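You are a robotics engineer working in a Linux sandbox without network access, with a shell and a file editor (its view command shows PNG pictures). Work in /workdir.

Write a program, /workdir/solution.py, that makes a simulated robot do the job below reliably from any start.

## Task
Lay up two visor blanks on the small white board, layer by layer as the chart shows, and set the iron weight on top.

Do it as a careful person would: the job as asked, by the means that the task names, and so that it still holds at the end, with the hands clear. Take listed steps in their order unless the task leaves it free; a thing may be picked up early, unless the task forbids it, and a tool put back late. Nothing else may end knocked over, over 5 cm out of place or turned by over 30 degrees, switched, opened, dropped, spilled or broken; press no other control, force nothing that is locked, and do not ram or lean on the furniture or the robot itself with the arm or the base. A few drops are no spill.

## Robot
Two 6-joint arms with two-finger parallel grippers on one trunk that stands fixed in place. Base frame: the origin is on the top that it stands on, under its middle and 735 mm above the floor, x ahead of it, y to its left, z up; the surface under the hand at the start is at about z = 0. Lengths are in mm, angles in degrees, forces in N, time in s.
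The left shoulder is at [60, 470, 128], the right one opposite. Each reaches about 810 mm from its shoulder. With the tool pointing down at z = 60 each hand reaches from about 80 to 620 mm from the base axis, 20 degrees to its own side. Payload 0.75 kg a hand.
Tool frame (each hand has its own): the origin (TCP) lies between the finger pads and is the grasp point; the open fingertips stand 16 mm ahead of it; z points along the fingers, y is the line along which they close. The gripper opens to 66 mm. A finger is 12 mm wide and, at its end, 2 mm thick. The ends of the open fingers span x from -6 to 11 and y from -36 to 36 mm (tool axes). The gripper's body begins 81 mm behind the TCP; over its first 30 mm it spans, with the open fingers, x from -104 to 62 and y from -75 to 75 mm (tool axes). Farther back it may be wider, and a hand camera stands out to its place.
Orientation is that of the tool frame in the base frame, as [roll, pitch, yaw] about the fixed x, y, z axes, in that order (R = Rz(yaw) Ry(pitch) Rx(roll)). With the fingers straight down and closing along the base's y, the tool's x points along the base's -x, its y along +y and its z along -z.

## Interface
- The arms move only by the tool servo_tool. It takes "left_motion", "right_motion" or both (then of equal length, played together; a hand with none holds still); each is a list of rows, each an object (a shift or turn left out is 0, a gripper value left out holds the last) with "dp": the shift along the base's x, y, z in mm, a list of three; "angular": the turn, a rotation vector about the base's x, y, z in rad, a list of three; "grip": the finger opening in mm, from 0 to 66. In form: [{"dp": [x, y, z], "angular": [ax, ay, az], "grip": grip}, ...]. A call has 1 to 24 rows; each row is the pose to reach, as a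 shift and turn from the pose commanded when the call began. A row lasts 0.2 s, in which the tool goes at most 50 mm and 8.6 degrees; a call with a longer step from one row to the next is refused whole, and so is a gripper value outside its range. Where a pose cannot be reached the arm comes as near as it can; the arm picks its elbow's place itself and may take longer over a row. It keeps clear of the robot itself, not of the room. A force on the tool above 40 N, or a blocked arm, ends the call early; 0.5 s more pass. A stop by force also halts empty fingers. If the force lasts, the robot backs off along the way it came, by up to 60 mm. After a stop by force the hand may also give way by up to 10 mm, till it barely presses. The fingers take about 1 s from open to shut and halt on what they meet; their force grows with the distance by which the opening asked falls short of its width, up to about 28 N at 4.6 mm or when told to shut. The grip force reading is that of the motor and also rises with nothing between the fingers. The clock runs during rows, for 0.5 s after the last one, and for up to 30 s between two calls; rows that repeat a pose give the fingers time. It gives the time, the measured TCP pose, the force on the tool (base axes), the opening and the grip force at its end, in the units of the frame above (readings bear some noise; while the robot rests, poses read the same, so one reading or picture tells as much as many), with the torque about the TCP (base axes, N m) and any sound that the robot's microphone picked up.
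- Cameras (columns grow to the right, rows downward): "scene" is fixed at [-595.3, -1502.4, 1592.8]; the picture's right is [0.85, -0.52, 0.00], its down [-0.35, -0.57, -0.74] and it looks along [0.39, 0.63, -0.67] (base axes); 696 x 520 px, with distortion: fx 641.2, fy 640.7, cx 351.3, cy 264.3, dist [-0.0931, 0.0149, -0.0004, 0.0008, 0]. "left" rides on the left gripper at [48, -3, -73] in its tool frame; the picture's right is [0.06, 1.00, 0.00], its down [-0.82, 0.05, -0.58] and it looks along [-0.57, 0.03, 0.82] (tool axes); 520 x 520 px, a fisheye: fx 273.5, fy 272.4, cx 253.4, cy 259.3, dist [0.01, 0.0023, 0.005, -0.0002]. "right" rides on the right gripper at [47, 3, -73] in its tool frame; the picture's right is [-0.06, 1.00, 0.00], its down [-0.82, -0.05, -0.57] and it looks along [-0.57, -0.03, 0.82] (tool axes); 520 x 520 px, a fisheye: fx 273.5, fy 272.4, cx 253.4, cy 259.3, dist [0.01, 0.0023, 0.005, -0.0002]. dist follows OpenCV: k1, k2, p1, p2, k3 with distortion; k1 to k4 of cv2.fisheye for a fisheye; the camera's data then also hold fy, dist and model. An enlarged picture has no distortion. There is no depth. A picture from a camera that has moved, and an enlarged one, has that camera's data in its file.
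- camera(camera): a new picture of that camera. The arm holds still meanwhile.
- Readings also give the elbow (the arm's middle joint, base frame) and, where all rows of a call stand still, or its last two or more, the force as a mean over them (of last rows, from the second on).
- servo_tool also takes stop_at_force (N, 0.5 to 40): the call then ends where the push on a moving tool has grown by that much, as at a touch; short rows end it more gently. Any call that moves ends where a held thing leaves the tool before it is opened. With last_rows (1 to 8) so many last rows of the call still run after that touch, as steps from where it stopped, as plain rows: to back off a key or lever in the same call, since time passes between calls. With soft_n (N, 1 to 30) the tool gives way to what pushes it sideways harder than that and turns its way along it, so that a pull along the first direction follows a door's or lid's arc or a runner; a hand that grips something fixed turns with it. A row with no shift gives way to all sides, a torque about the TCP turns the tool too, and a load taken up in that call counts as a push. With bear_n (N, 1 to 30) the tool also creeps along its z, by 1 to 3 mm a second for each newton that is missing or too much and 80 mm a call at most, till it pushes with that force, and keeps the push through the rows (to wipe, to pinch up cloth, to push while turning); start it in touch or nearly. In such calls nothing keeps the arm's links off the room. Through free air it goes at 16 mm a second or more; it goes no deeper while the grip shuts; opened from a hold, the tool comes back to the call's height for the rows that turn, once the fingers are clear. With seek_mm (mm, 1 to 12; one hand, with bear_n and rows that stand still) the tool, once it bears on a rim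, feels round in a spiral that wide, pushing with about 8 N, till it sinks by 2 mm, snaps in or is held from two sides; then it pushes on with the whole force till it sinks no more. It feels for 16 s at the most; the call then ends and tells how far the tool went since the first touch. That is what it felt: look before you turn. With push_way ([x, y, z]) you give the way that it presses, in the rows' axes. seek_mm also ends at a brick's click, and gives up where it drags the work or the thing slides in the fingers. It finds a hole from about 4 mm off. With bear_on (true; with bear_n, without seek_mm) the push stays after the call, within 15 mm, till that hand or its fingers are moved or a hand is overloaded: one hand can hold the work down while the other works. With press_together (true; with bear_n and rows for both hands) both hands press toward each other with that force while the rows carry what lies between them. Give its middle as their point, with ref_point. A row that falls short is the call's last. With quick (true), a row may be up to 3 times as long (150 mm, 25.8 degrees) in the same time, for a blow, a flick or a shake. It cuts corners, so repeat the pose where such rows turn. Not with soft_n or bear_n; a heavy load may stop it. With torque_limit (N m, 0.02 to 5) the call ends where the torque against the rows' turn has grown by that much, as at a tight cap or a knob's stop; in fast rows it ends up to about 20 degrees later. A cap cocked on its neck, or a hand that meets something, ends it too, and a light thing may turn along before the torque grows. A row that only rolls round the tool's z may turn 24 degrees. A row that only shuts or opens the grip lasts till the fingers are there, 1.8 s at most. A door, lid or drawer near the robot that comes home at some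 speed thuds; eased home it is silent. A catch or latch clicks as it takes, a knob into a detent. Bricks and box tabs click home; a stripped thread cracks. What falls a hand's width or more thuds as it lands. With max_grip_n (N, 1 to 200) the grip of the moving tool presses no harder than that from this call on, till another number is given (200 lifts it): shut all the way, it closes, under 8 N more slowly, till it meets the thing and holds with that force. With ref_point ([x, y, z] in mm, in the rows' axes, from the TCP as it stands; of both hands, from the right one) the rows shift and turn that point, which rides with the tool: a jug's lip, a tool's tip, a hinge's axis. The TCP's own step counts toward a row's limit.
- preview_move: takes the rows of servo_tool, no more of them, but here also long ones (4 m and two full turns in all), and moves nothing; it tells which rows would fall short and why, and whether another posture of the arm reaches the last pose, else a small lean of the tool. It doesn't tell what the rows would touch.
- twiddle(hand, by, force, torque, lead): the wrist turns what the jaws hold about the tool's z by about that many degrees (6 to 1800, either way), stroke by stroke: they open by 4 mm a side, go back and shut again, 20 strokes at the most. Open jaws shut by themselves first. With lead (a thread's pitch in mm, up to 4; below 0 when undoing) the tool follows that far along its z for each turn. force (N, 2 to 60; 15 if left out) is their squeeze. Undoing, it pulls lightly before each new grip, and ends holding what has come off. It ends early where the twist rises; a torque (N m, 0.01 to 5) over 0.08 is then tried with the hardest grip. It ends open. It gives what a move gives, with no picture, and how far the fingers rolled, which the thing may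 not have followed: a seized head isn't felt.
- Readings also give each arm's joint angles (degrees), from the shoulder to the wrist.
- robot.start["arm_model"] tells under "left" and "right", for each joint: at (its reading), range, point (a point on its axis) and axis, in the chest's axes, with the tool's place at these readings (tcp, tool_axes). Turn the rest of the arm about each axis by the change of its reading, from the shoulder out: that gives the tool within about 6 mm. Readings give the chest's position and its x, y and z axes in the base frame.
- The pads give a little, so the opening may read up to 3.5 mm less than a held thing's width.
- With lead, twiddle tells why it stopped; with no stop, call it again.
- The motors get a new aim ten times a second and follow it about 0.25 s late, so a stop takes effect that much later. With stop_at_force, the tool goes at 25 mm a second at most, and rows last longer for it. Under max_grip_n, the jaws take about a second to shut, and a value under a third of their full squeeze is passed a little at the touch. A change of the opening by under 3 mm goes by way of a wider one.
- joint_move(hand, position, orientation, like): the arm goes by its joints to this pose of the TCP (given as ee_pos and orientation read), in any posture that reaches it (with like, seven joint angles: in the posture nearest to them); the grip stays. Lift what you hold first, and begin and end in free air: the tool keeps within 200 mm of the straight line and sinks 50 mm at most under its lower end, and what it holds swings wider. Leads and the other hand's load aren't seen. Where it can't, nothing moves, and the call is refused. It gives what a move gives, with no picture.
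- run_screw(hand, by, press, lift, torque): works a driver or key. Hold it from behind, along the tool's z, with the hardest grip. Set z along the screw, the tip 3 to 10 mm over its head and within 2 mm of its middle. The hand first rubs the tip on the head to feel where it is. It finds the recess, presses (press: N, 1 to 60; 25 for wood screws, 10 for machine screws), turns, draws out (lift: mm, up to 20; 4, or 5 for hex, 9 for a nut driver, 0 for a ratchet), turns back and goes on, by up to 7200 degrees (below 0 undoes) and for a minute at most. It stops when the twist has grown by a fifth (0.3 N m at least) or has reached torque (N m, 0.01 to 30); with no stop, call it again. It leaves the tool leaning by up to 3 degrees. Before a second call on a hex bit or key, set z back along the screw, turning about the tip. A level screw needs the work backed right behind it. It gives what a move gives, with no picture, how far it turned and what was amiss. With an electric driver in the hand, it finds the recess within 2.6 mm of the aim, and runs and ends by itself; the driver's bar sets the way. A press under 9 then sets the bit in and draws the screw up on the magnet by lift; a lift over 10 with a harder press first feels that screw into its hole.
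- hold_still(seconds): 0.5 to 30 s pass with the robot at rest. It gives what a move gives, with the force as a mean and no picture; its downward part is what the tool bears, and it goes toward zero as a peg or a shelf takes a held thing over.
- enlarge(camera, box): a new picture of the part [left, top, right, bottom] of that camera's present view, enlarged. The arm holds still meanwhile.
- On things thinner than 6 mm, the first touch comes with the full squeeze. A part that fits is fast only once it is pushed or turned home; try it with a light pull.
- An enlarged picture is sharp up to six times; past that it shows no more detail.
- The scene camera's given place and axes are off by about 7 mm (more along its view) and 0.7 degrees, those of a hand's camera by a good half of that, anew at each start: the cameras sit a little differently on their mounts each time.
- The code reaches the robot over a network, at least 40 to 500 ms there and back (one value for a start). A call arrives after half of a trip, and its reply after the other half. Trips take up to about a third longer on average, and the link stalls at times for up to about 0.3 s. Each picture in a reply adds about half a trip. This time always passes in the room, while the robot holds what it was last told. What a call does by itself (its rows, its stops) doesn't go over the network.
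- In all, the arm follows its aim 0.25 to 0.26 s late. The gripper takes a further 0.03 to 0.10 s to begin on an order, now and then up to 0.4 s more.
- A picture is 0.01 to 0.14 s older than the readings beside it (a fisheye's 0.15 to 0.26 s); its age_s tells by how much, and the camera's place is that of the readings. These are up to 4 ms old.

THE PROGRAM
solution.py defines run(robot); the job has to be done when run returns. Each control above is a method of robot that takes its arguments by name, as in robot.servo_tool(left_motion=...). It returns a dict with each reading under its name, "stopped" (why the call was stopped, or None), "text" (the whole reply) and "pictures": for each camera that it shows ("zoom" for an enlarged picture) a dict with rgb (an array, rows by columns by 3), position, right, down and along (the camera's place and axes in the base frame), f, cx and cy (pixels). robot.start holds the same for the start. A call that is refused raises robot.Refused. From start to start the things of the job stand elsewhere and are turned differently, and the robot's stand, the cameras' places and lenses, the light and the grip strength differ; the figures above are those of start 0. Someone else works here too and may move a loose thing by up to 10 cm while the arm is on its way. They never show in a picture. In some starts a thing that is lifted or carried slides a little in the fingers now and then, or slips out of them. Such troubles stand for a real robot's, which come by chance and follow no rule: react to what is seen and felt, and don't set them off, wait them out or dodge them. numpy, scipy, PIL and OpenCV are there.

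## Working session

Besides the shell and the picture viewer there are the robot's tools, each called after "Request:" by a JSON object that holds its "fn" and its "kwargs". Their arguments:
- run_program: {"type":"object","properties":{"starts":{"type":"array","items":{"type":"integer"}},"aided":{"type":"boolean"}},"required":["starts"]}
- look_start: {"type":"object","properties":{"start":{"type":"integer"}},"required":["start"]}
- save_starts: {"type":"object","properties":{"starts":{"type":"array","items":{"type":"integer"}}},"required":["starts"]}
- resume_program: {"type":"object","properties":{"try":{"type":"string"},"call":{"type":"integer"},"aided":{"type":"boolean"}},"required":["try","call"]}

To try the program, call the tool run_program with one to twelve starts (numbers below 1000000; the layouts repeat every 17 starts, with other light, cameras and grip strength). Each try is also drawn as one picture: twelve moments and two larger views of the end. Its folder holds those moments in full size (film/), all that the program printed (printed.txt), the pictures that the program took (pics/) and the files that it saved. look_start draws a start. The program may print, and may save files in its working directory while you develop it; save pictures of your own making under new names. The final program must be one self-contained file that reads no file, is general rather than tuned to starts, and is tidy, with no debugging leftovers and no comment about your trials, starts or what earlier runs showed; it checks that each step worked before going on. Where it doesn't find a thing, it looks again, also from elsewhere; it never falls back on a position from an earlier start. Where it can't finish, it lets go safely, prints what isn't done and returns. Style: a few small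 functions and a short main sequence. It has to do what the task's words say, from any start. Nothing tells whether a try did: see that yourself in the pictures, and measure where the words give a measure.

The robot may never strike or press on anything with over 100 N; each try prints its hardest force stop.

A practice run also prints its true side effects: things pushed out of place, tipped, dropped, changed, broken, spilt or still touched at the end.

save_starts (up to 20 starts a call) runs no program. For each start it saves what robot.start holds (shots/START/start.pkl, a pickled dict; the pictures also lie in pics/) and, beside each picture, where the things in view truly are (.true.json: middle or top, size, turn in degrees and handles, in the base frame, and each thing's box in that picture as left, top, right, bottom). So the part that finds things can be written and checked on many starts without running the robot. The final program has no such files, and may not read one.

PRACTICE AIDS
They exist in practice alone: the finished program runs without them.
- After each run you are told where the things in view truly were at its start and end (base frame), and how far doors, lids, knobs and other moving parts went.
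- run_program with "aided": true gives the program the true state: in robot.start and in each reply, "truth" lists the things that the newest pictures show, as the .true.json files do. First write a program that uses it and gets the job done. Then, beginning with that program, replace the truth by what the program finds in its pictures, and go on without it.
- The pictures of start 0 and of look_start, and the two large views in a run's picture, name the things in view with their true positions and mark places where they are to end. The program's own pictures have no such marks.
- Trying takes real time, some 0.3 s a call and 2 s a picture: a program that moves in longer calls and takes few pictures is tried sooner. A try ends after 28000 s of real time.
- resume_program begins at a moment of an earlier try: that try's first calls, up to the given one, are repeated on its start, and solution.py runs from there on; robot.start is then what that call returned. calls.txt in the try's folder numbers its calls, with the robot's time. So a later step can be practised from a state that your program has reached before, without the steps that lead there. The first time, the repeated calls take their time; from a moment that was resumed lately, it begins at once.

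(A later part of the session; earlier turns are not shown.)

View /workdir/view/m_scene.png

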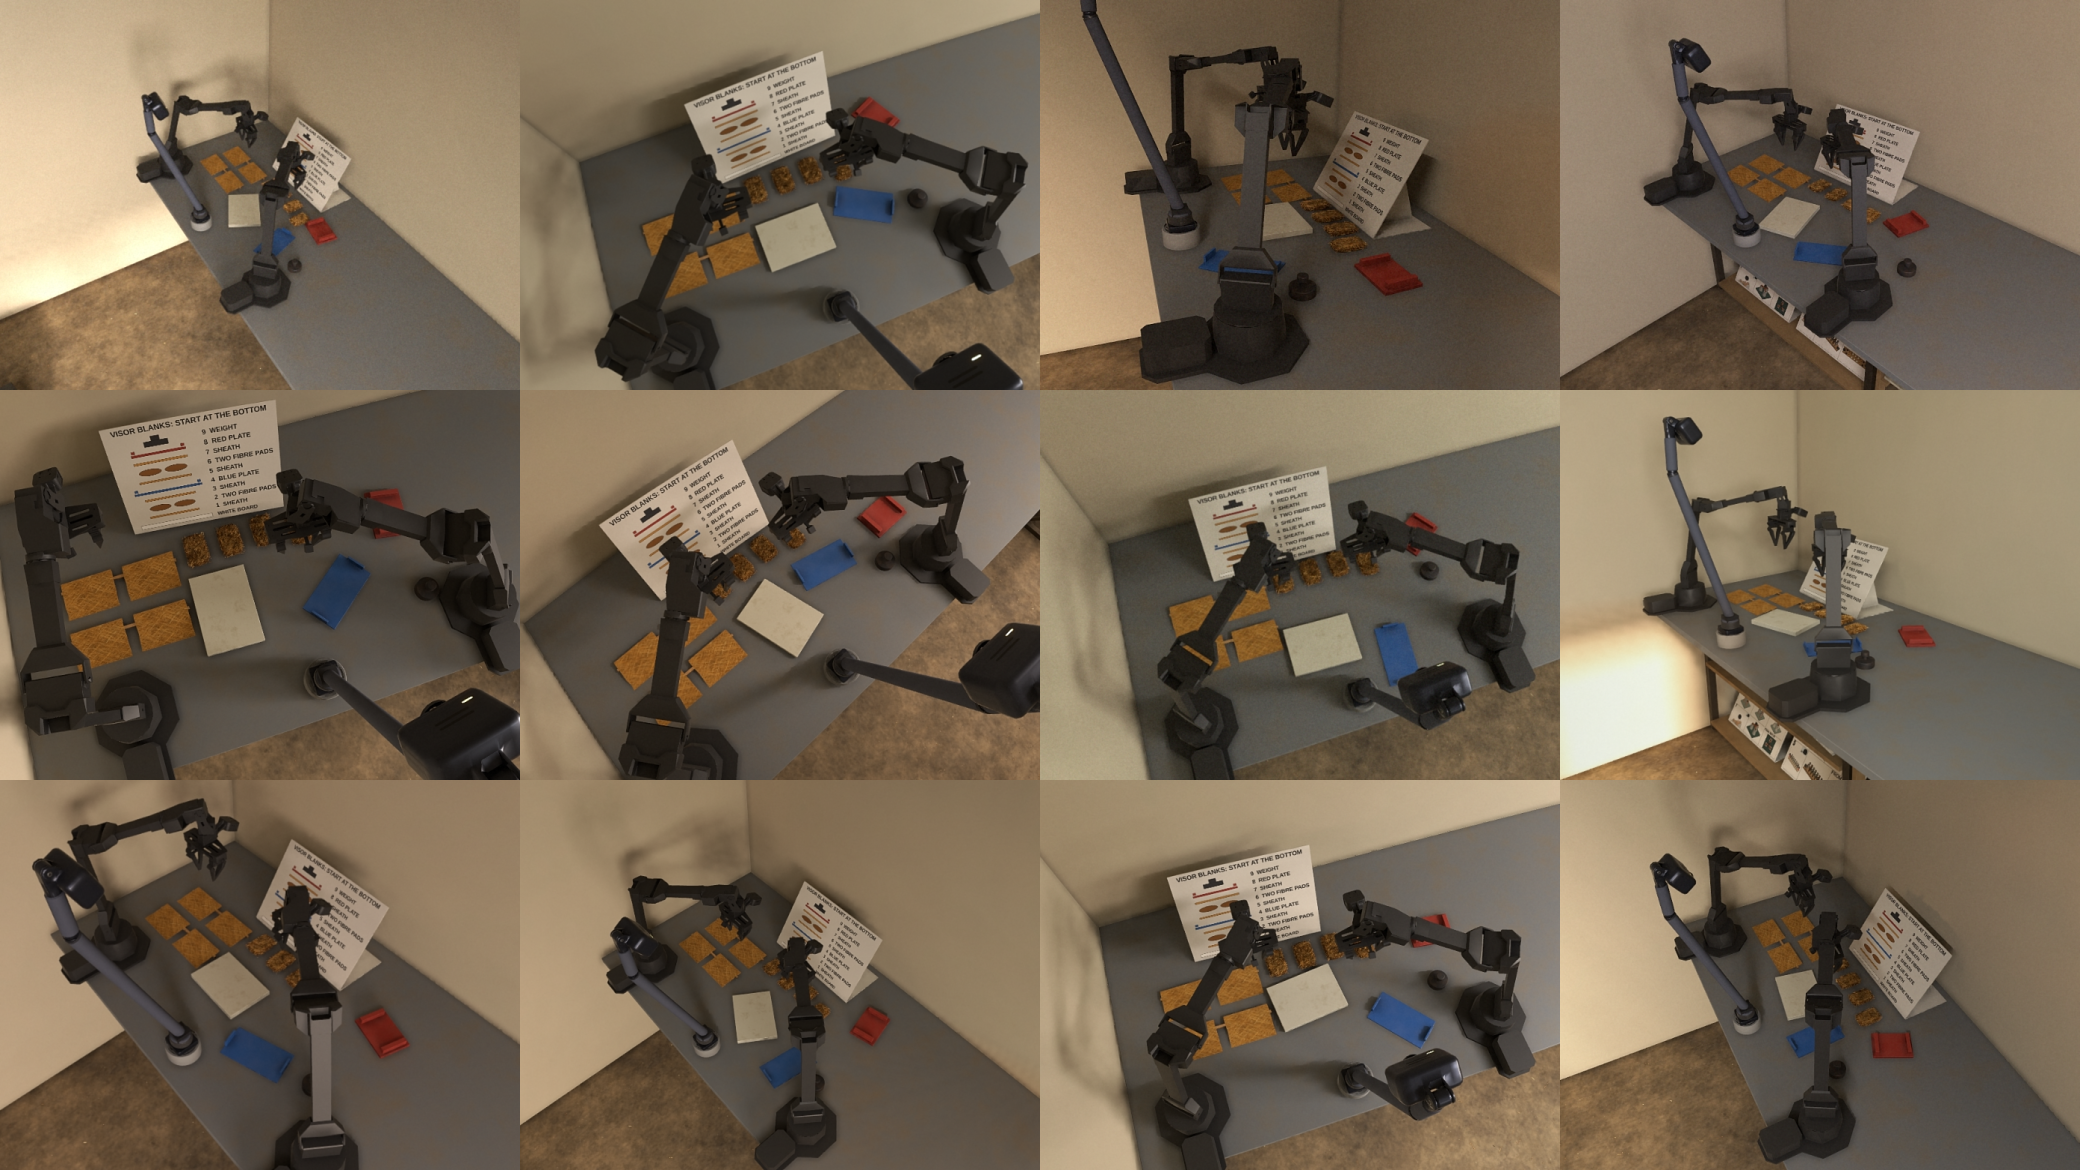

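View /workdir/view/m_left.png

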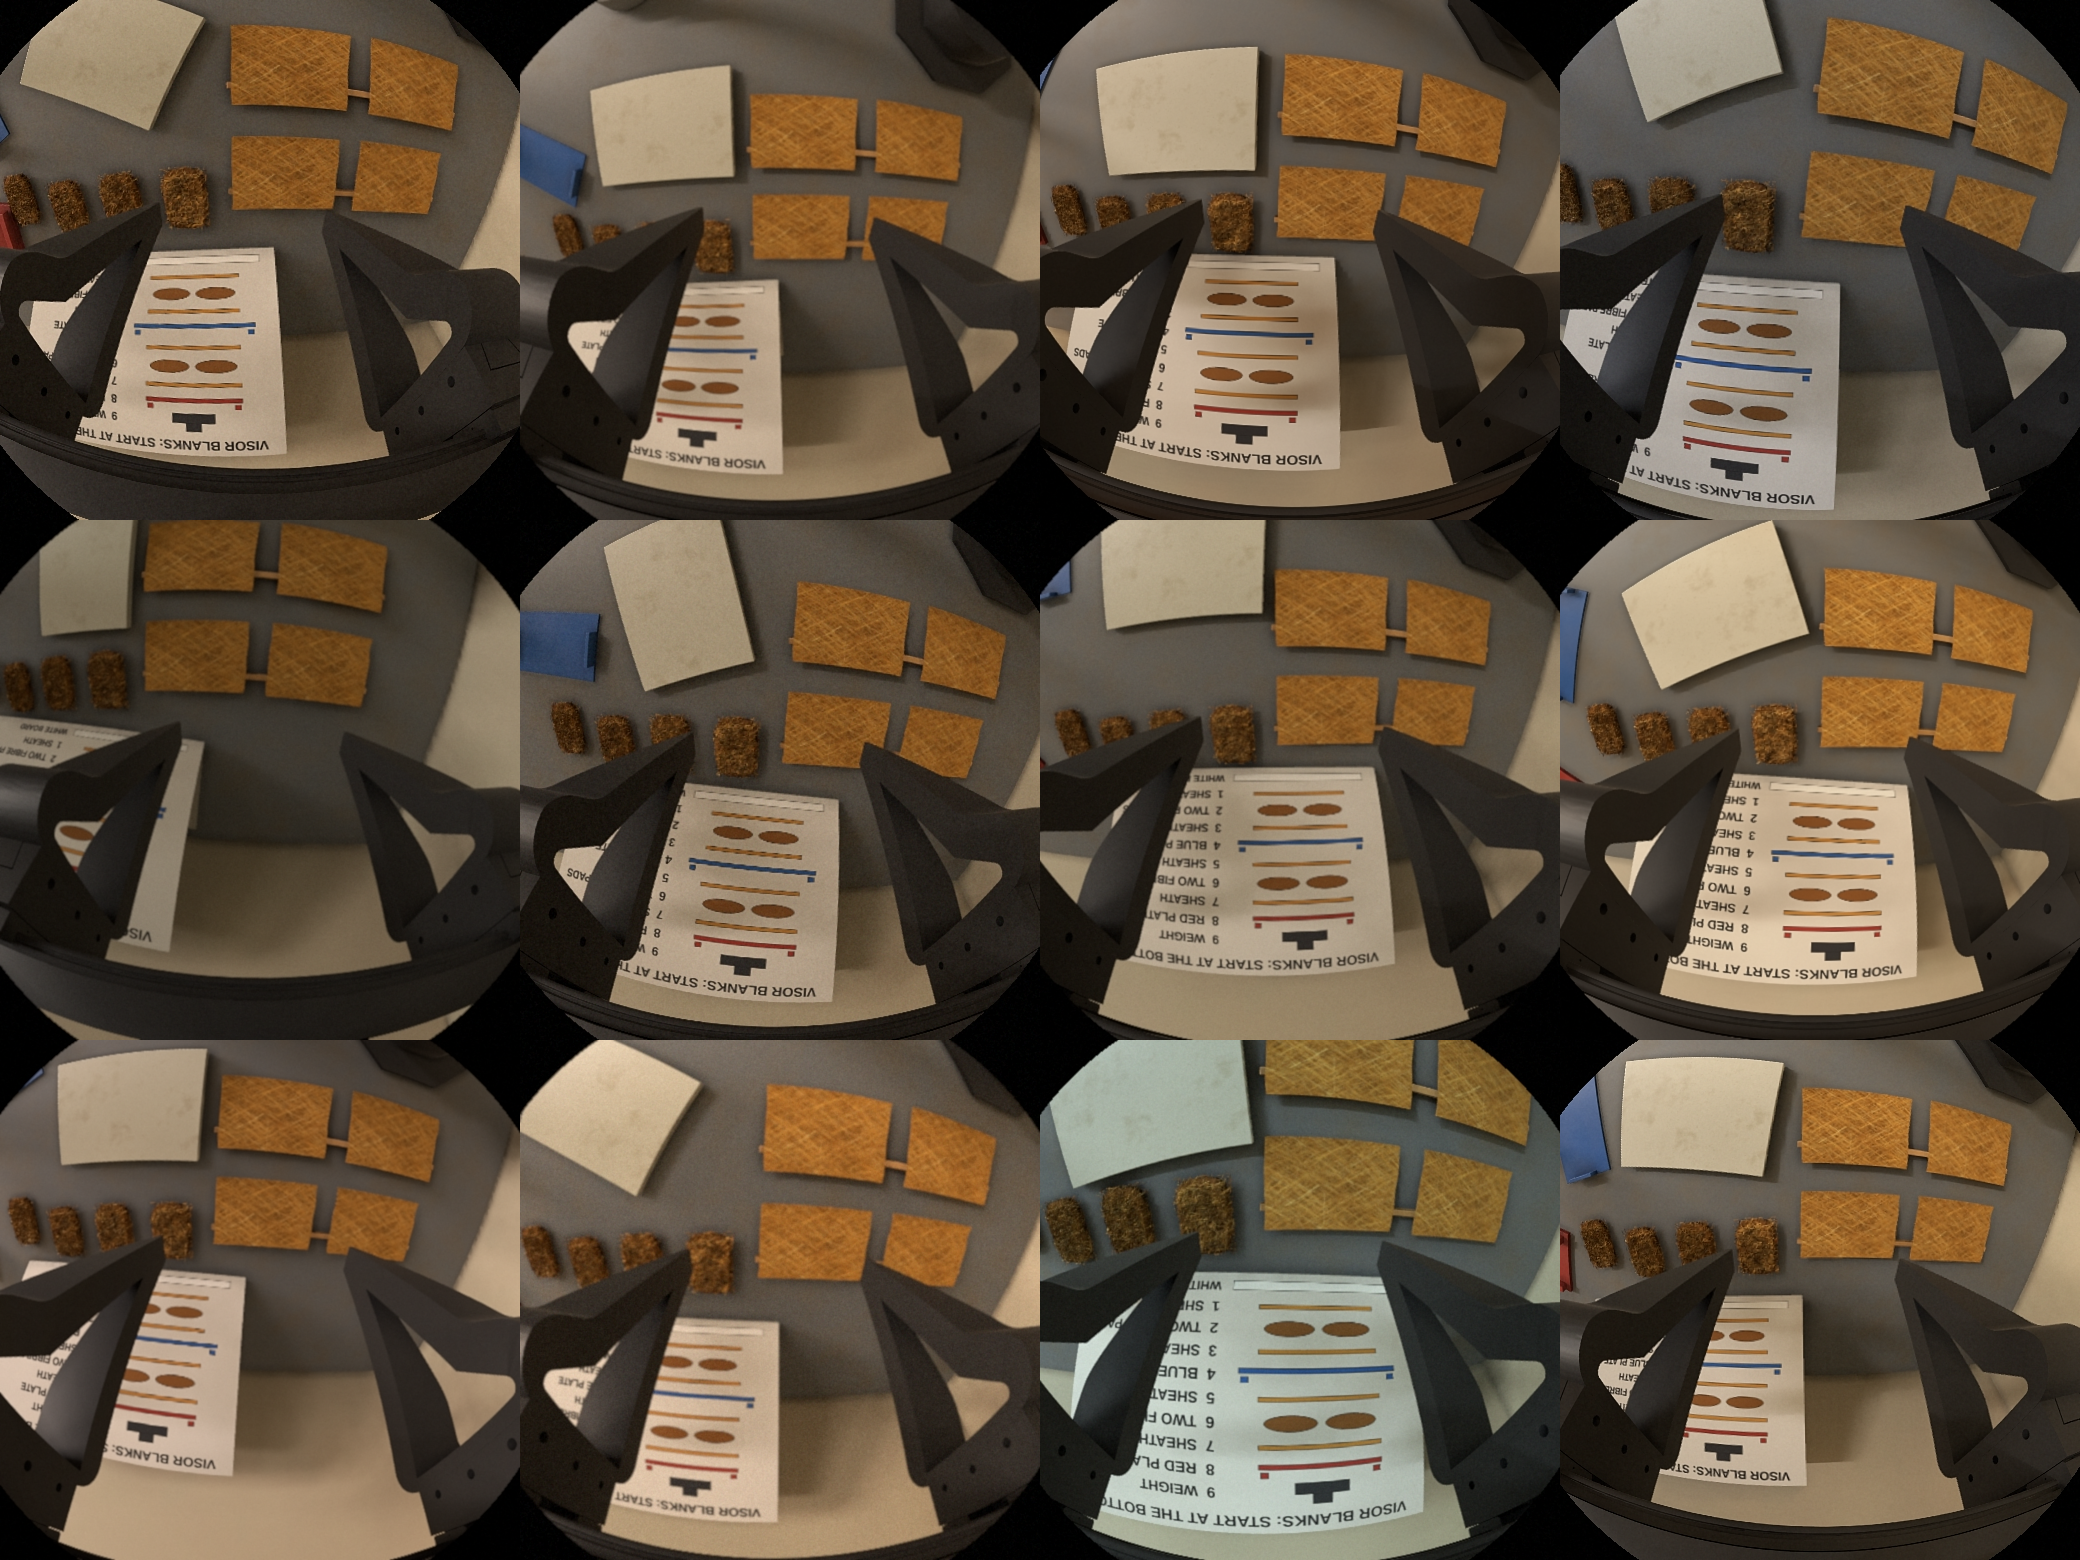

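View /workdir/view/m_right.png

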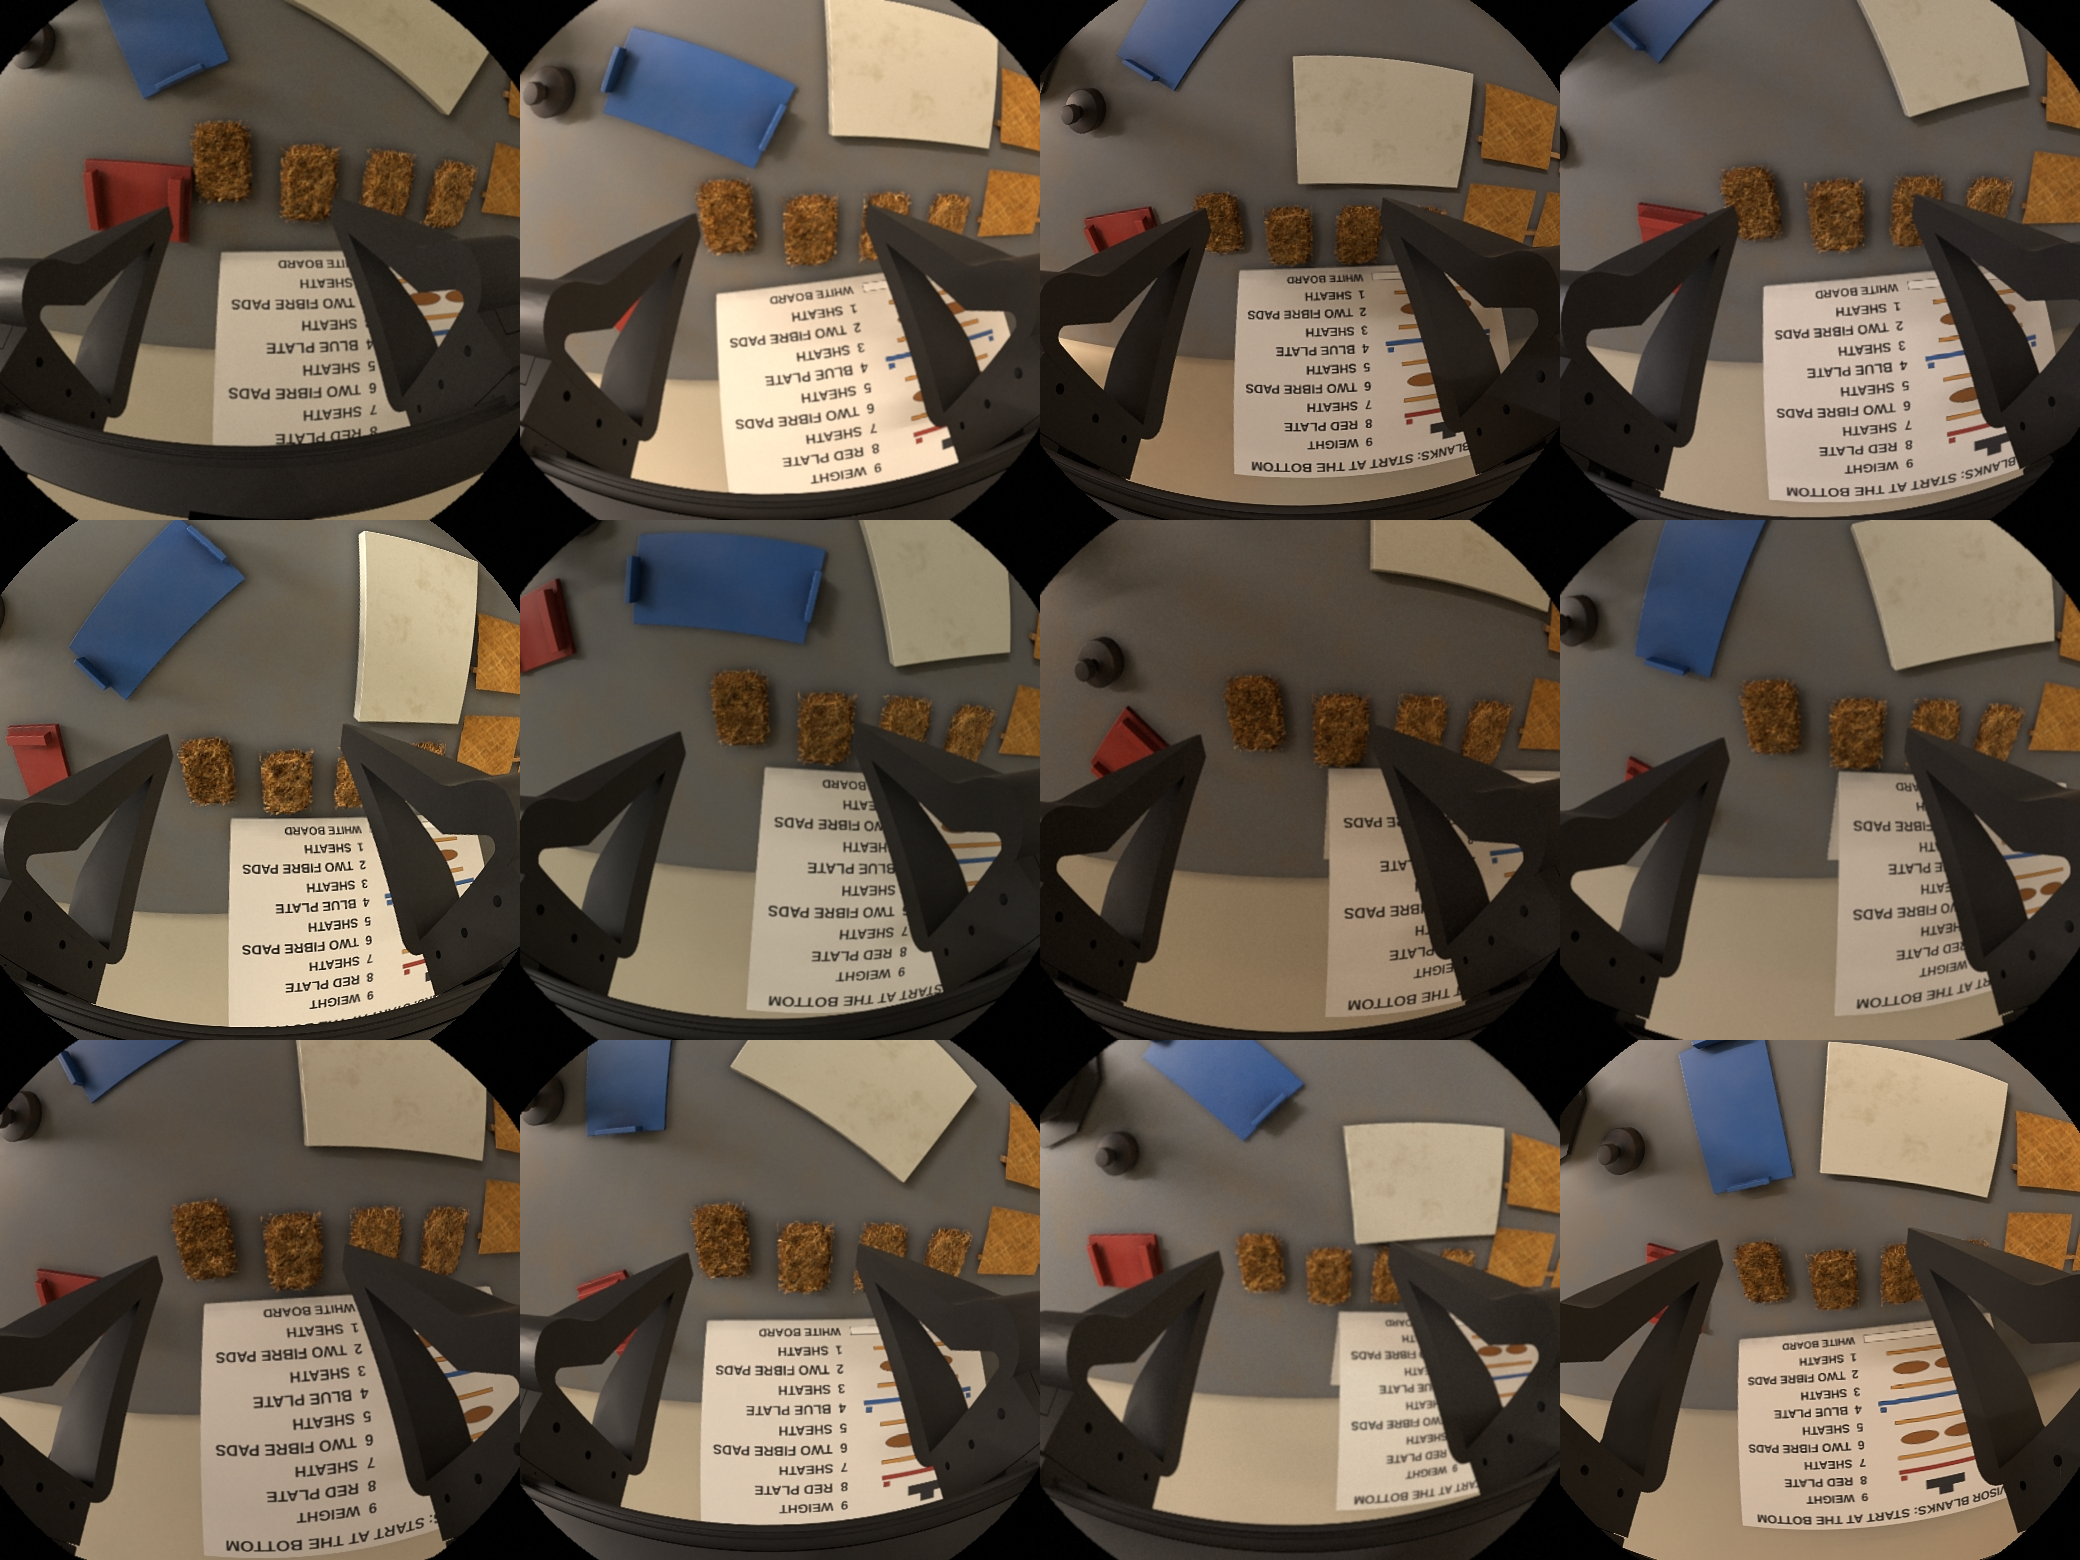

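Request:
{"fn": "look_start", "kwargs": {"start": 4}}

```text
t: 0.0
left_ee_pos: [387.7, 426.2, 294.3]
left_orientation: [179.8, -0.5, 180.0]
left_wrist_force: [0.0, -0.3, -0.4]
left_moment: [-0.04, -0.03, 0.0]
left_grip_width: 65.9
left_grip_force: 0.1
left_joint angles: [7.7, -3.9, 0.0, 81.9, -0.1, 102.6, 7.6]
left_elbow: [99.2, 464.8, 431.0]
right_ee_pos: [290.1, -13.2, 212.1]
right_orientation: [-179.3, -0.3, -179.9]
right_wrist_force: [-0.1, -0.7, -0.8]
right_moment: [-0.02, -0.02, 0.0]
right_grip_width: 65.9
right_grip_force: 0.1
right_joint angles: [63.3, 35.8, 0.0, 39.7, 0.0, 105.4, 63.1]
right_elbow: [160.9, -270.0, 336.8]
chest position: [-0.0, -0.0, 128.1]
chest axes: [[1.0, 0.0, 0.0], [0.0, 1.0, 0.0], [0.0, 0.0, 1.0]]
pictures: runs/002_start4/pics/000_scene.png, runs/002_start4/pics/000_right.png, runs/002_start4/pics/000_left.png
```

```bash
cd /workdir; python3 -c "
import pickle,json
for s in range(17):
    st=pickle.load(open(f'shots/{s}/start.pkl','rb'))
    for c in ['left','right']:
        p=st['pictures'][c]
        import numpy as np
        from scipy.spatial.transform import Rotation as Ro
        R=Ro.from_euler('xyz',st[c+'_orientation'],degrees=True).as_matrix()
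        print(s,c,np.round(R.T@(p['position']-st[c+'_ee_pos']),1),np.round(R.T@p['right'],3),np.round(R.T@p['along'],3),p['f'],p['fy'],p['cx'],p['cy'],p['dist'])
    p=st['pictures']['scene']; print('   scene',p['rgb'].shape,p['f'],p['dist'],p['model'])
"; cat shots/4/pics/000_right.true.json
```

```text
0 left [ 48.8  -2.  -72.2] [0.06  0.998 0.002] [-0.574  0.033  0.818] 273.5 272.4 253.4 259.3 [ 0.01    0.0023  0.005  -0.0002]
0 right [ 47.8   2.5 -72.4] [-0.059  0.998  0.003] [-0.573 -0.036  0.818] 273.5 272.4 253.4 259.3 [ 0.01    0.0023  0.005  -0.0002]
   scene (520, 696, 3) 641.2 [-0.0931  0.0149 -0.0004  0.0008  0.    ] radial
1 left [ 47.5  -3.9 -72.6] [ 0.061  0.998 -0.001] [-0.575  0.036  0.818] 273.5 272.4 253.4 259.3 [ 0.01    0.0023  0.005  -0.0002]
1 right [ 47.4   3.  -73.1] [-0.059  0.998 -0.002] [-0.575 -0.033  0.817] 273.5 272.4 253.4 259.3 [ 0.01    0.0023  0.005  -0.0002]
   scene (520, 696, 3) 491.8 [-0.0931  0.0149 -0.0004  0.0008  0.    ] radial
2 left [ 49.1  -3.9 -72.1] [ 0.059  0.998 -0.002] [-0.574  0.035  0.818] 273.5 272.4 253.4 259.3 [ 0.01    0.0023  0.005  -0.0002]
2 right [ 47.7   2.3 -72.8] [-0.061  0.998 -0.001] [-0.573 -0.034  0.819] 273.5 272.4 253.4 259.3 [ 0.01    0.0023  0.005  -0.0002]
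   scene (520, 696, 3) 641.2 [-0.0931  0.0149 -0.0004  0.0008  0.    ] radial
3 left [ 46.7  -3.7 -72.3] [ 0.06   0.998 -0.   ] [-0.574  0.035  0.818] 273.5 272.4 253.4 259.3 [ 0.01    0.0023  0.005  -0.0002]
3 right [ 47.3   3.1 -72.8] [-0.06   0.998 -0.001] [-0.573 -0.033  0.819] 273.5 272.4 253.4 259.3 [ 0.01    0.0023  0.005  -0.0002]
   scene (520, 696, 3) 641.2 [-0.0931  0.0149 -0.0004  0.0008  0.    ] radial
4 left [ 45.   -4.  -69.5] [0.059 0.998 0.001] [-0.574  0.033  0.818] 273.5 272.4 253.4 259.3 [ 0.01    0.0023  0.005  -0.0002]
4 right [ 47.    2.9 -73. ] [-0.061  0.998  0.001] [-0.574 -0.036  0.818] 273.5 272.4 253.4 259.3 [ 0.01    0.0023  0.005  -0.0002]
   scene (520, 696, 3) 583.4 [-0.0931  0.0149 -0.0004  0.0008  0.    ] radial
5 left [ 47.8  -4.2 -72.4] [0.06  0.998 0.   ] [-0.574  0.034  0.818] 273.5 272.4 253.4 259.3 [ 0.01    0.0023  0.005  -0.0002]
5 right [ 47.1   2.6 -72.6] [-0.059  0.998 -0.   ] [-0.573 -0.034  0.819] 273.5 272.4 253.4 259.3 [ 0.01    0.0023  0.005  -0.0002]
   scene (520, 696, 3) 492.3 [-0.0931  0.0149 -0.0004  0.0008  0.    ] radial
6 left [ 49.   -3.  -72.3] [ 0.059  0.998 -0.   ] [-0.574  0.034  0.818] 273.5 272.4 253.4 259.3 [ 0.01    0.0023  0.005  -0.0002]
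6 right [ 47.5   2.4 -72.8] [-0.06   0.998 -0.   ] [-0.574 -0.035  0.818] 273.5 272.4 253.4 259.3 [ 0.01    0.0023  0.005  -0.0002]
   scene (520, 696, 3) 641.2 [-0.0931  0.0149 -0.0004  0.0008  0.    ] radial
7 left [ 46.7  -3.9 -72.2] [ 0.06   0.998 -0.001] [-0.573  0.035  0.819] 273.5 272.4 253.4 259.3 [ 0.01    0.0023  0.005  -0.0002]
7 right [ 47.    3.5 -72.7] [-0.059  0.998 -0.001] [-0.573 -0.033  0.819] 273.5 272.4 253.4 259.3 [ 0.01    0.0023  0.005  -0.0002]
   scene (520, 696, 3) 641.2 [-0.0931  0.0149 -0.0004  0.0008  0.    ] radial
8 left [ 48.7  -2.  -72.3] [ 0.059  0.998 -0.   ] [-0.574  0.034  0.818] 273.5 272.4 253.4 259.3 [ 0.01    0.0023  0.005  -0.0002]
8 right [ 48.2   2.4 -72.6] [-0.059  0.998  0.   ] [-0.575 -0.034  0.818] 273.5 272.4 253.4 259.3 [ 0.01    0.0023  0.005  -0.0002]
   scene (520, 696, 3) 641.2 [-0.0931  0.0149 -0.0004  0.0008  0.    ] radial
9 left [ 46.9  -4.2 -72.1] [0.06  0.998 0.001] [-0.574  0.034  0.818] 273.5 272.4 253.4 259.3 [ 0.01    0.0023  0.005  -0.0002]
9 right [ 46.8   3.  -72.7] [-0.061  0.998  0.002] [-0.574 -0.036  0.818] 273.5 272.4 253.4 259.3 [ 0.01    0.0023  0.005  -0.0002]
   scene (520, 696, 3) 641.2 [-0.0931  0.0149 -0.0004  0.0008  0.    ] radial
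10 left [ 48.3  -3.7 -72.6] [0.059 0.998 0.   ] [-0.573  0.033  0.819] 273.5 272.4 253.4 259.3 [ 0.01    0.0023  0.005  -0.0002]
10 right [ 47.6   2.4 -72.7] [-0.061  0.998 -0.   ] [-0.574 -0.035  0.818] 273.5 272.4 253.4 259.3 [ 0.01    0.0023  0.005  -0.0002]
   scene (520, 696, 3) 641.2 [-0.0931  0.0149 -0.0004  0.0008  0.    ] radial
11 left [ 49.1  -2.5 -72.4] [0.058 0.998 0.001] [-0.574  0.033  0.818] 273.5 272.4 253.4 259.3 [ 0.01    0.0023  0.005  -0.0002]
11 right [ 48.1   2.5 -72.8] [-0.061  0.998  0.001] [-0.574 -0.036  0.818] 273.5 272.4 253.4 259.3 [ 0.01    0.0023  0.005  -0.0002]
   scene (520, 696, 3) 641.2 [-0.0931  0.0149 -0.0004  0.0008  0.    ] radial
12 left [ 49.1  -1.9 -72.5] [0.06  0.998 0.002] [-0.575  0.033  0.817] 273.5 272.4 253.4 259.3 [ 0.01    0.0023  0.005  -0.0002]
12 right [ 48.3   2.2 -72.9] [-0.059  0.998  0.002] [-0.575 -0.036  0.817] 273.5 272.4 253.4 259.3 [ 0.01    0.0023  0.005  -0.0002]
   scene (520, 696, 3) 641.2 [-0.0931  0.0149 -0.0004  0.0008  0.    ] radial
13 left [ 46.2  -3.5 -72. ] [0.06  0.998 0.001] [-0.574  0.034  0.818] 273.5 272.4 253.4 259.3 [ 0.01    0.0023  0.005  -0.0002]
13 right [ 47.2   3.7 -72.3] [-0.059  0.998  0.001] [-0.575 -0.035  0.818] 273.5 272.4 253.4 259.3 [ 0.01    0.0023  0.005  -0.0002]
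   scene (520, 696, 3) 641.2 [-0.0931  0.0149 -0.0004  0.0008  0.    ] radial
14 left [ 49.   -1.9 -72.2] [0.059 0.998 0.   ] [-0.573  0.034  0.819] 273.5 272.4 253.4 259.3 [ 0.01    0.0023  0.005  -0.0002]
14 right [ 48.4   2.2 -72.8] [-0.059  0.998 -0.   ] [-0.574 -0.034  0.818] 273.5 272.4 253.4 259.3 [ 0.01    0.0023  0.005  -0.0002]
   scene (520, 696, 3) 518.5 [-0.0931  0.0149 -0.0004  0.0008  0.    ] radial
15 left [ 46.4  -2.4 -72.6] [0.061 0.998 0.001] [-0.574  0.034  0.818] 273.5 272.4 253.4 259.3 [ 0.01    0.0023  0.005  -0.0002]
15 right [ 47.6   3.5 -72.6] [-0.058  0.998 -0.   ] [-0.575 -0.033  0.818] 273.5 272.4 253.4 259.3 [ 0.01    0.0023  0.005  -0.0002]
   scene (520, 696, 3) 568.2 [-0.0931  0.0149 -0.0004  0.0008  0.    ] radial
16 left [ 46.5  -4.1 -72. ] [0.061 0.998 0.001] [-0.574  0.035  0.819] 273.5 272.4 253.4 259.3 [ 0.01    0.0023  0.005  -0.0002]
16 right [ 46.9   3.2 -72.6] [-0.058  0.998 -0.   ] [-0.574 -0.034  0.818] 273.5 272.4 253.4 259.3 [ 0.01    0.0023  0.005  -0.0002]
   scene (520, 696, 3) 518.2 [-0.0931  0.0149 -0.0004  0.0008  0.    ] radial
{"time_s": 0.0, "things": [{"name": "sheath piece", "centre": [255.0, 345.0, 7.0], "corners": [[207.0, 416.0, 1.0], [206.0, 274.0, 1.0], [305.0, 276.0, 12.0], [305.0, 415.0, 12.0]], "top_z": 12.0, "own_corners": [[305.0, 276.0, 12.0], [305.0, 415.0, 12.0], [207.0, 416.0, 1.0], [206.0, 274.0, 1.0]], "lies_open": 1.0, "box": [454, 76, 555, 190]}, {"name": "sheath piece", "centre": [255.0, 515.0, 7.0], "corners": [[205.0, 585.0, 1.0], [204.0, 444.0, 1.0], [305.0, 445.0, 12.0], [304.0, 585.0, 12.0]], "top_z": 12.0, "own_corners": [[305.0, 445.0, 12.0], [304.0, 585.0, 12.0], [205.0, 585.0, 1.0], [204.0, 444.0, 1.0]], "lies_open": 1.0, "box": [523, 100, 567, 186]}, {"name": "sheath piece", "centre":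 [395.0, 345.0, 7.0], "corners": [[346.0, 414.0, 1.0], [346.0, 275.0, 1.0], [445.0, 274.0, 12.0], [443.0, 414.0, 12.0]], "top_z": 12.0, "own_corners": [[445.0, 274.0, 12.0], [443.0, 414.0, 12.0], [346.0, 414.0, 1.0], [346.0, 275.0, 1.0]], "lies_open": 1.0, "box": [453, 185, 525, 256]}, {"name": "sheath piece", "centre": [395.0, 515.0, 7.0], "corners": [[344.0, 586.0, 1.0], [344.0, 445.0, 1.0], [445.0, 445.0, 12.0], [444.0, 584.0, 12.0]], "top_z": 12.0, "own_corners": [[445.0, 445.0, 12.0], [444.0, 584.0, 12.0], [344.0, 586.0, 1.0], [344.0, 445.0, 1.0]], "lies_open": 1.0, "box": [513, 185, 570, 254]}, {"name": "fibre pad", "centre": [430.0, 210.0, 7.0], "corners": [[391.0, 231.0, 3.0], [391.0, 189.0, 3.0], [469.0, 189.0, 3.0], [469.0, 231.0, 3.0]], "top_z": 16.0, "box": [405, 218, 446, 282]}, {"name": "fibre pad", "centre": [430.0, 115.0, 7.0], "corners": [[392.0, 136.0, 3.0], [391.0, 94.0, 3.0], [469.0, 94.0, 3.0], [469.0, 136.0, 3.0]], "top_z": 15.0, "box": [333, 227, 363, 289]}, {"name": "fibre pad", "centre": [430.0, 20.0, 7.0], "corners": [[392.0, 41.0, 3.0], [392.0, -1.0, 3.0], [469.0, -1.0, 3.0], [469.0, 41.0, 3.0]], "top_z": 15.0, "box": [260, 227, 314, 296]}, {"name": "fibre pad", "centre": [405.0, -76.0, 7.0], "corners": [[367.0, -54.0, 3.0], [367.0, -96.0, 3.0], [444.0, -96.0, 3.0], [444.0, -54.0, 3.0]], "top_z": 15.0, "box": [177, 216, 238, 287]}, {"name": "blue parting plate", "centre": [207.0, -114.0, 11.0], "size": [186.0, 100.0, 22.0], "yaw": 127.0, "tilt": 0, "foot_top_z": [0.0, 22.0], "box": [59, -9, 247, 189]}, {"name": "red press plate", "centre": [375.0, -328.0, 13.0], "size": [140.0, 100.0, 25.0], "yaw": -9.0, "tilt": 0, "foot_top_z": [0.0, 25.0], "box": [4, 197, 74, 278]}, {"name": "iron weight", "centre": [136.0, -344.0, 23.0], "size": [62.0, 62.0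, 46.0], "yaw": 1.0, "tilt": 0, "foot_top_z": [0.0, 46.0], "box": [-50, 48, 23, 135]}, {"name": "small white board", "centre": [246.0, 180.0, 8.0], "size": [210.0, 150.0, 16.0], "yaw": 178.0, "tilt": 0, "foot_top_z": [0.0, 16.0], "box": [325, -2, 522, 218]}, {"name": "layer chart", "centre": [600.0, 141.0, 133.0], "size": [420.0, 193.0, 265.0], "yaw": -96.0, "tilt": 0, "foot_top_z": [0.0, 265.0], "box": [220, 289, 490, 506]}]}
```

View /workdir/runs/002_start4/pics/000_scene.png

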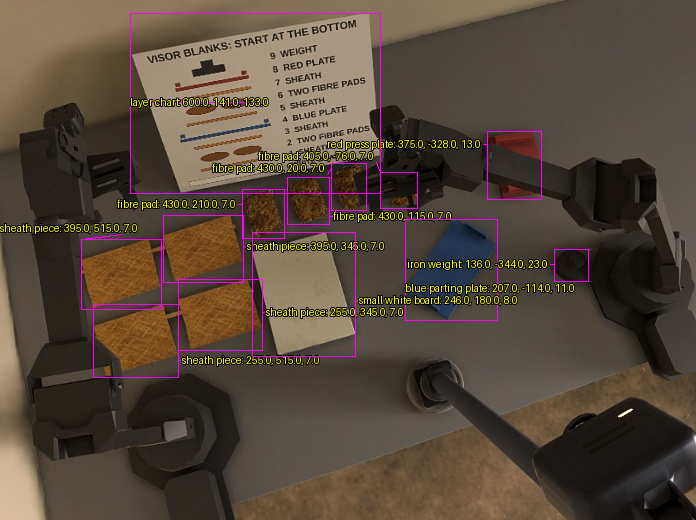

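```bash
cd /workdir; cat > lib.py <<'EOF'
import numpy as np, pickle, cv2
from scipy.spatial.transform import Rotation as Ro, Slerp
np.set_printoptions(precision=1, suppress=True, linewidth=160)
def Rz(d): return Ro.from_euler('z', d, degrees=True).as_matrix()
def Ry(d): return Ro.from_euler('y', d, degrees=True).as_matrix()
def Rx(d): return Ro.from_euler('x', d, degrees=True).as_matrix()
DOWN = np.diag([-1., 1., -1.])
LOG = []
class Arm:
    def __init__(s, robot, side):
        s.r, s.side = robot, side
        s.take(robot.start)
        s.cp, s.cR, s.grip = s.p.copy(), s.R.copy(), None
    def take(s, rep):
        s.rep = rep
        s.p = np.array(rep[s.side + '_ee_pos'], float)
        s.R = Ro.from_euler('xyz', rep[s.side + '_orientation'], degrees=True).as_matrix()
        s.q = np.array(rep[s.side + '_joint angles'])
        s.w = rep[s.side + '_grip_width']; s.F = np.array(rep[s.side + '_wrist_force'])
    def go(s, p=None, R=None, grip=None, step=35., ang=7., hold=0, tag='', **kw):
        p = s.cp if p is None else np.array(p, float); R = s.cR if R is None else R
        rv = Ro.from_matrix(R @ s.cR.T).as_rotvec(); d = p - s.cp
        n = max(1, int(np.ceil(max(np.linalg.norm(d) / step, np.degrees(np.linalg.norm(rv)) / ang))))
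        fr = [(i + 1) / n for i in range(n)] + [1.] * hold
        done = 0
        while fr:
            part, fr = fr[:24], fr[24:]
            rows = [dict(dp=(d * (f - done)).tolist(), angular=(rv * (f - done)).tolist()) for f in part]
            if grip is not None:
                for r in rows: r['grip'] = float(grip)
            rep = s.r.servo_tool(**{s.side + '_motion': rows}, **kw); s.take(rep); done = part[-1]
            if rep['stopped']: break
        s.cp, s.cR = p.copy(), R.copy()
        if rep['stopped']: s.cp, s.cR = s.p.copy(), s.R.copy()
        print(tag, s.side, 't', rep['t'], 'cmd', p, 'read', s.p, 'dR', np.degrees(Ro.from_matrix(s.R @ R.T).as_rotvec()), 'F', s.F, 'w', s.w, 'gf', rep[s.side + '_grip_force'], 'q', s.q, 'stop', rep['stopped'], list(rep.get('pictures', {})))
        return rep
    def look(s, tag=''):
        rep = s.r.camera(camera=s.side)
        LOG.append(dict(tag=tag, side=s.side, rep=rep, last=s.rep, cp=s.cp.copy(), cR=s.cR.copy()))
        return rep
def save(name='log.pkl'):
    pickle.dump(LOG, open(name, 'wb'))
EOF
cat > solution.py <<'EOF'
from lib import *
import os, time
def run(robot):
    print(os.getcwd(), [a for a in dir(robot) if not a.startswith('_')])
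    L, R = Arm(robot, 'left'), Arm(robot, 'right')
    r = robot.enlarge(camera='scene', box=[280, 60, 440, 220]); print(r['text']); print({k: v for k, v in r['pictures']['zoom'].items() if k != 'rgb'}, r['pictures']['zoom']['rgb'].shape)
    r = R.go([300, -200, 200], DOWN); print(r['text']); print(r.keys())
    r = R.look(); print(r['text']); print(r.keys())
    R.go([180, -200, 120], DOWN); R.look()
    R.go([220, -343, 120], DOWN); R.look()
    R.go([425, -345, 120], DOWN); R.look()
    R.go([405, -176, 80], DOWN); R.look()
    r = robot.enlarge(camera='right', box=[130, 60, 390, 320]); print({k: v for k, v in r['pictures']['zoom'].items() if k != 'rgb'}, r['pictures']['zoom']['rgb'].shape)
    R.go(grip=0, hold=4); R.look()
    L.go([300, 245, 100], DOWN); L.look()
    L.go([300, 245, 60], Rz(90) @ DOWN); L.look()
    robot.camera(camera='scene')
    save()
EOF
```

```text
(no output)
```

Request:
{"fn": "run_program", "kwargs": {"starts": [2], "aided": true}}

```text
start 2: the program crashed; ended at 0 s after 0 calls; force stops 0; side effects: none; picture: runs/003_start2/film.png
truly, at the start (base frame, mm): sheath piece middle [255.0, 245.0, 7.0], its own corners [[305.0, 176.0, 12.0], [305.0, 315.0, 12.0], [207.0, 316.0, 1.0], [206.0, 174.0, 1.0]], 100% lying open; sheath piece middle [255.0, 415.0, 7.0], its own corners [[305.0, 345.0, 12.0], [304.0, 485.0, 12.0], [205.0, 485.0, 1.0], [204.0, 344.0, 1.0]], 100% lying open; sheath piece middle [395.0, 245.0, 7.0], its own corners [[445.0, 174.0, 12.0], [443.0, 314.0, 12.0], [346.0, 314.0, 1.0], [346.0, 175.0, 1.0]], 100% lying open; sheath piece middle [395.0, 415.0, 7.0], its own corners [[445.0, 345.0, 12.0], [444.0, 484.0, 12.0], [344.0, 486.0, 1.0], [344.0, 345.0, 1.0]], 100% lying open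; fibre pad middle [430.0, 110.0, 7.0]; fibre pad middle [430.0, 15.0, 7.0]; fibre pad middle [430.0, -80.0, 7.0]; fibre pad middle [405.0, -176.0, 7.0]; blue parting plate middle [119.0, -181.0, 11.0], turned 138.0 degrees; red press plate middle [425.0, -345.0, 13.0], turned 92.0 degrees; iron weight middle [213.0, -343.0, 23.0], turned -71.0 degrees; small white board middle [275.0, 40.0, 8.0], turned -90.0 degrees; layer chart middle [581.0, 53.0, 133.0], turned -89.0 degrees
truly, at the end (base frame, mm): sheath piece middle [255.0, 245.0, 7.0], its own corners [[305.0, 176.0, 12.0], [305.0, 315.0, 12.0], [207.0, 316.0, 1.0], [206.0, 174.0, 1.0]], 100% lying open; sheath piece middle [255.0, 415.0, 7.0], its own corners [[305.0, 345.0, 12.0], [304.0, 485.0, 12.0], [205.0, 485.0, 1.0], [204.0, 344.0, 1.0]], 100% lying open; sheath piece middle [395.0, 245.0, 7.0], its own corners [[445.0, 174.0, 12.0], [443.0, 314.0, 12.0], [346.0, 314.0, 1.0], [346.0, 175.0, 1.0]], 100% lying open; sheath piece middle [395.0, 415.0, 7.0], its own corners [[445.0, 345.0, 12.0], [444.0, 484.0, 12.0], [344.0, 486.0, 1.0], [344.0, 345.0, 1.0]], 100% lying open; fibre pad middle [430.0, 110.0, 7.0]; fibre pad middle [430.0, 15.0, 7.0]; fibre pad middle [430.0, -80.0, 7.0]; fibre pad middle [405.0, -176.0, 7.0]; blue parting plate middle [119.0, -181.0, 11.0], turned 138.0 degrees; red press plate middle [425.0, -345.0, 13.0], turned 92.0 degrees; iron weight middle [213.0, -343.0, 23.0], turned -71.0 degrees; small white board middle [275.0, 40.0, 8.0], turned -90.0 degrees; layer chart middle [581.0, 53.0, 133.0], turned -89.0 degrees
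Traceback (most recent call last):
  File "solution.py", line 1, in <module>
    from lib import *
ModuleNotFoundError: No module named 'lib'
```

```bash
cd /workdir; sed 1d solution.py > exp.py; cat lib.py exp.py > solution.py
```

```text
(no output)
```

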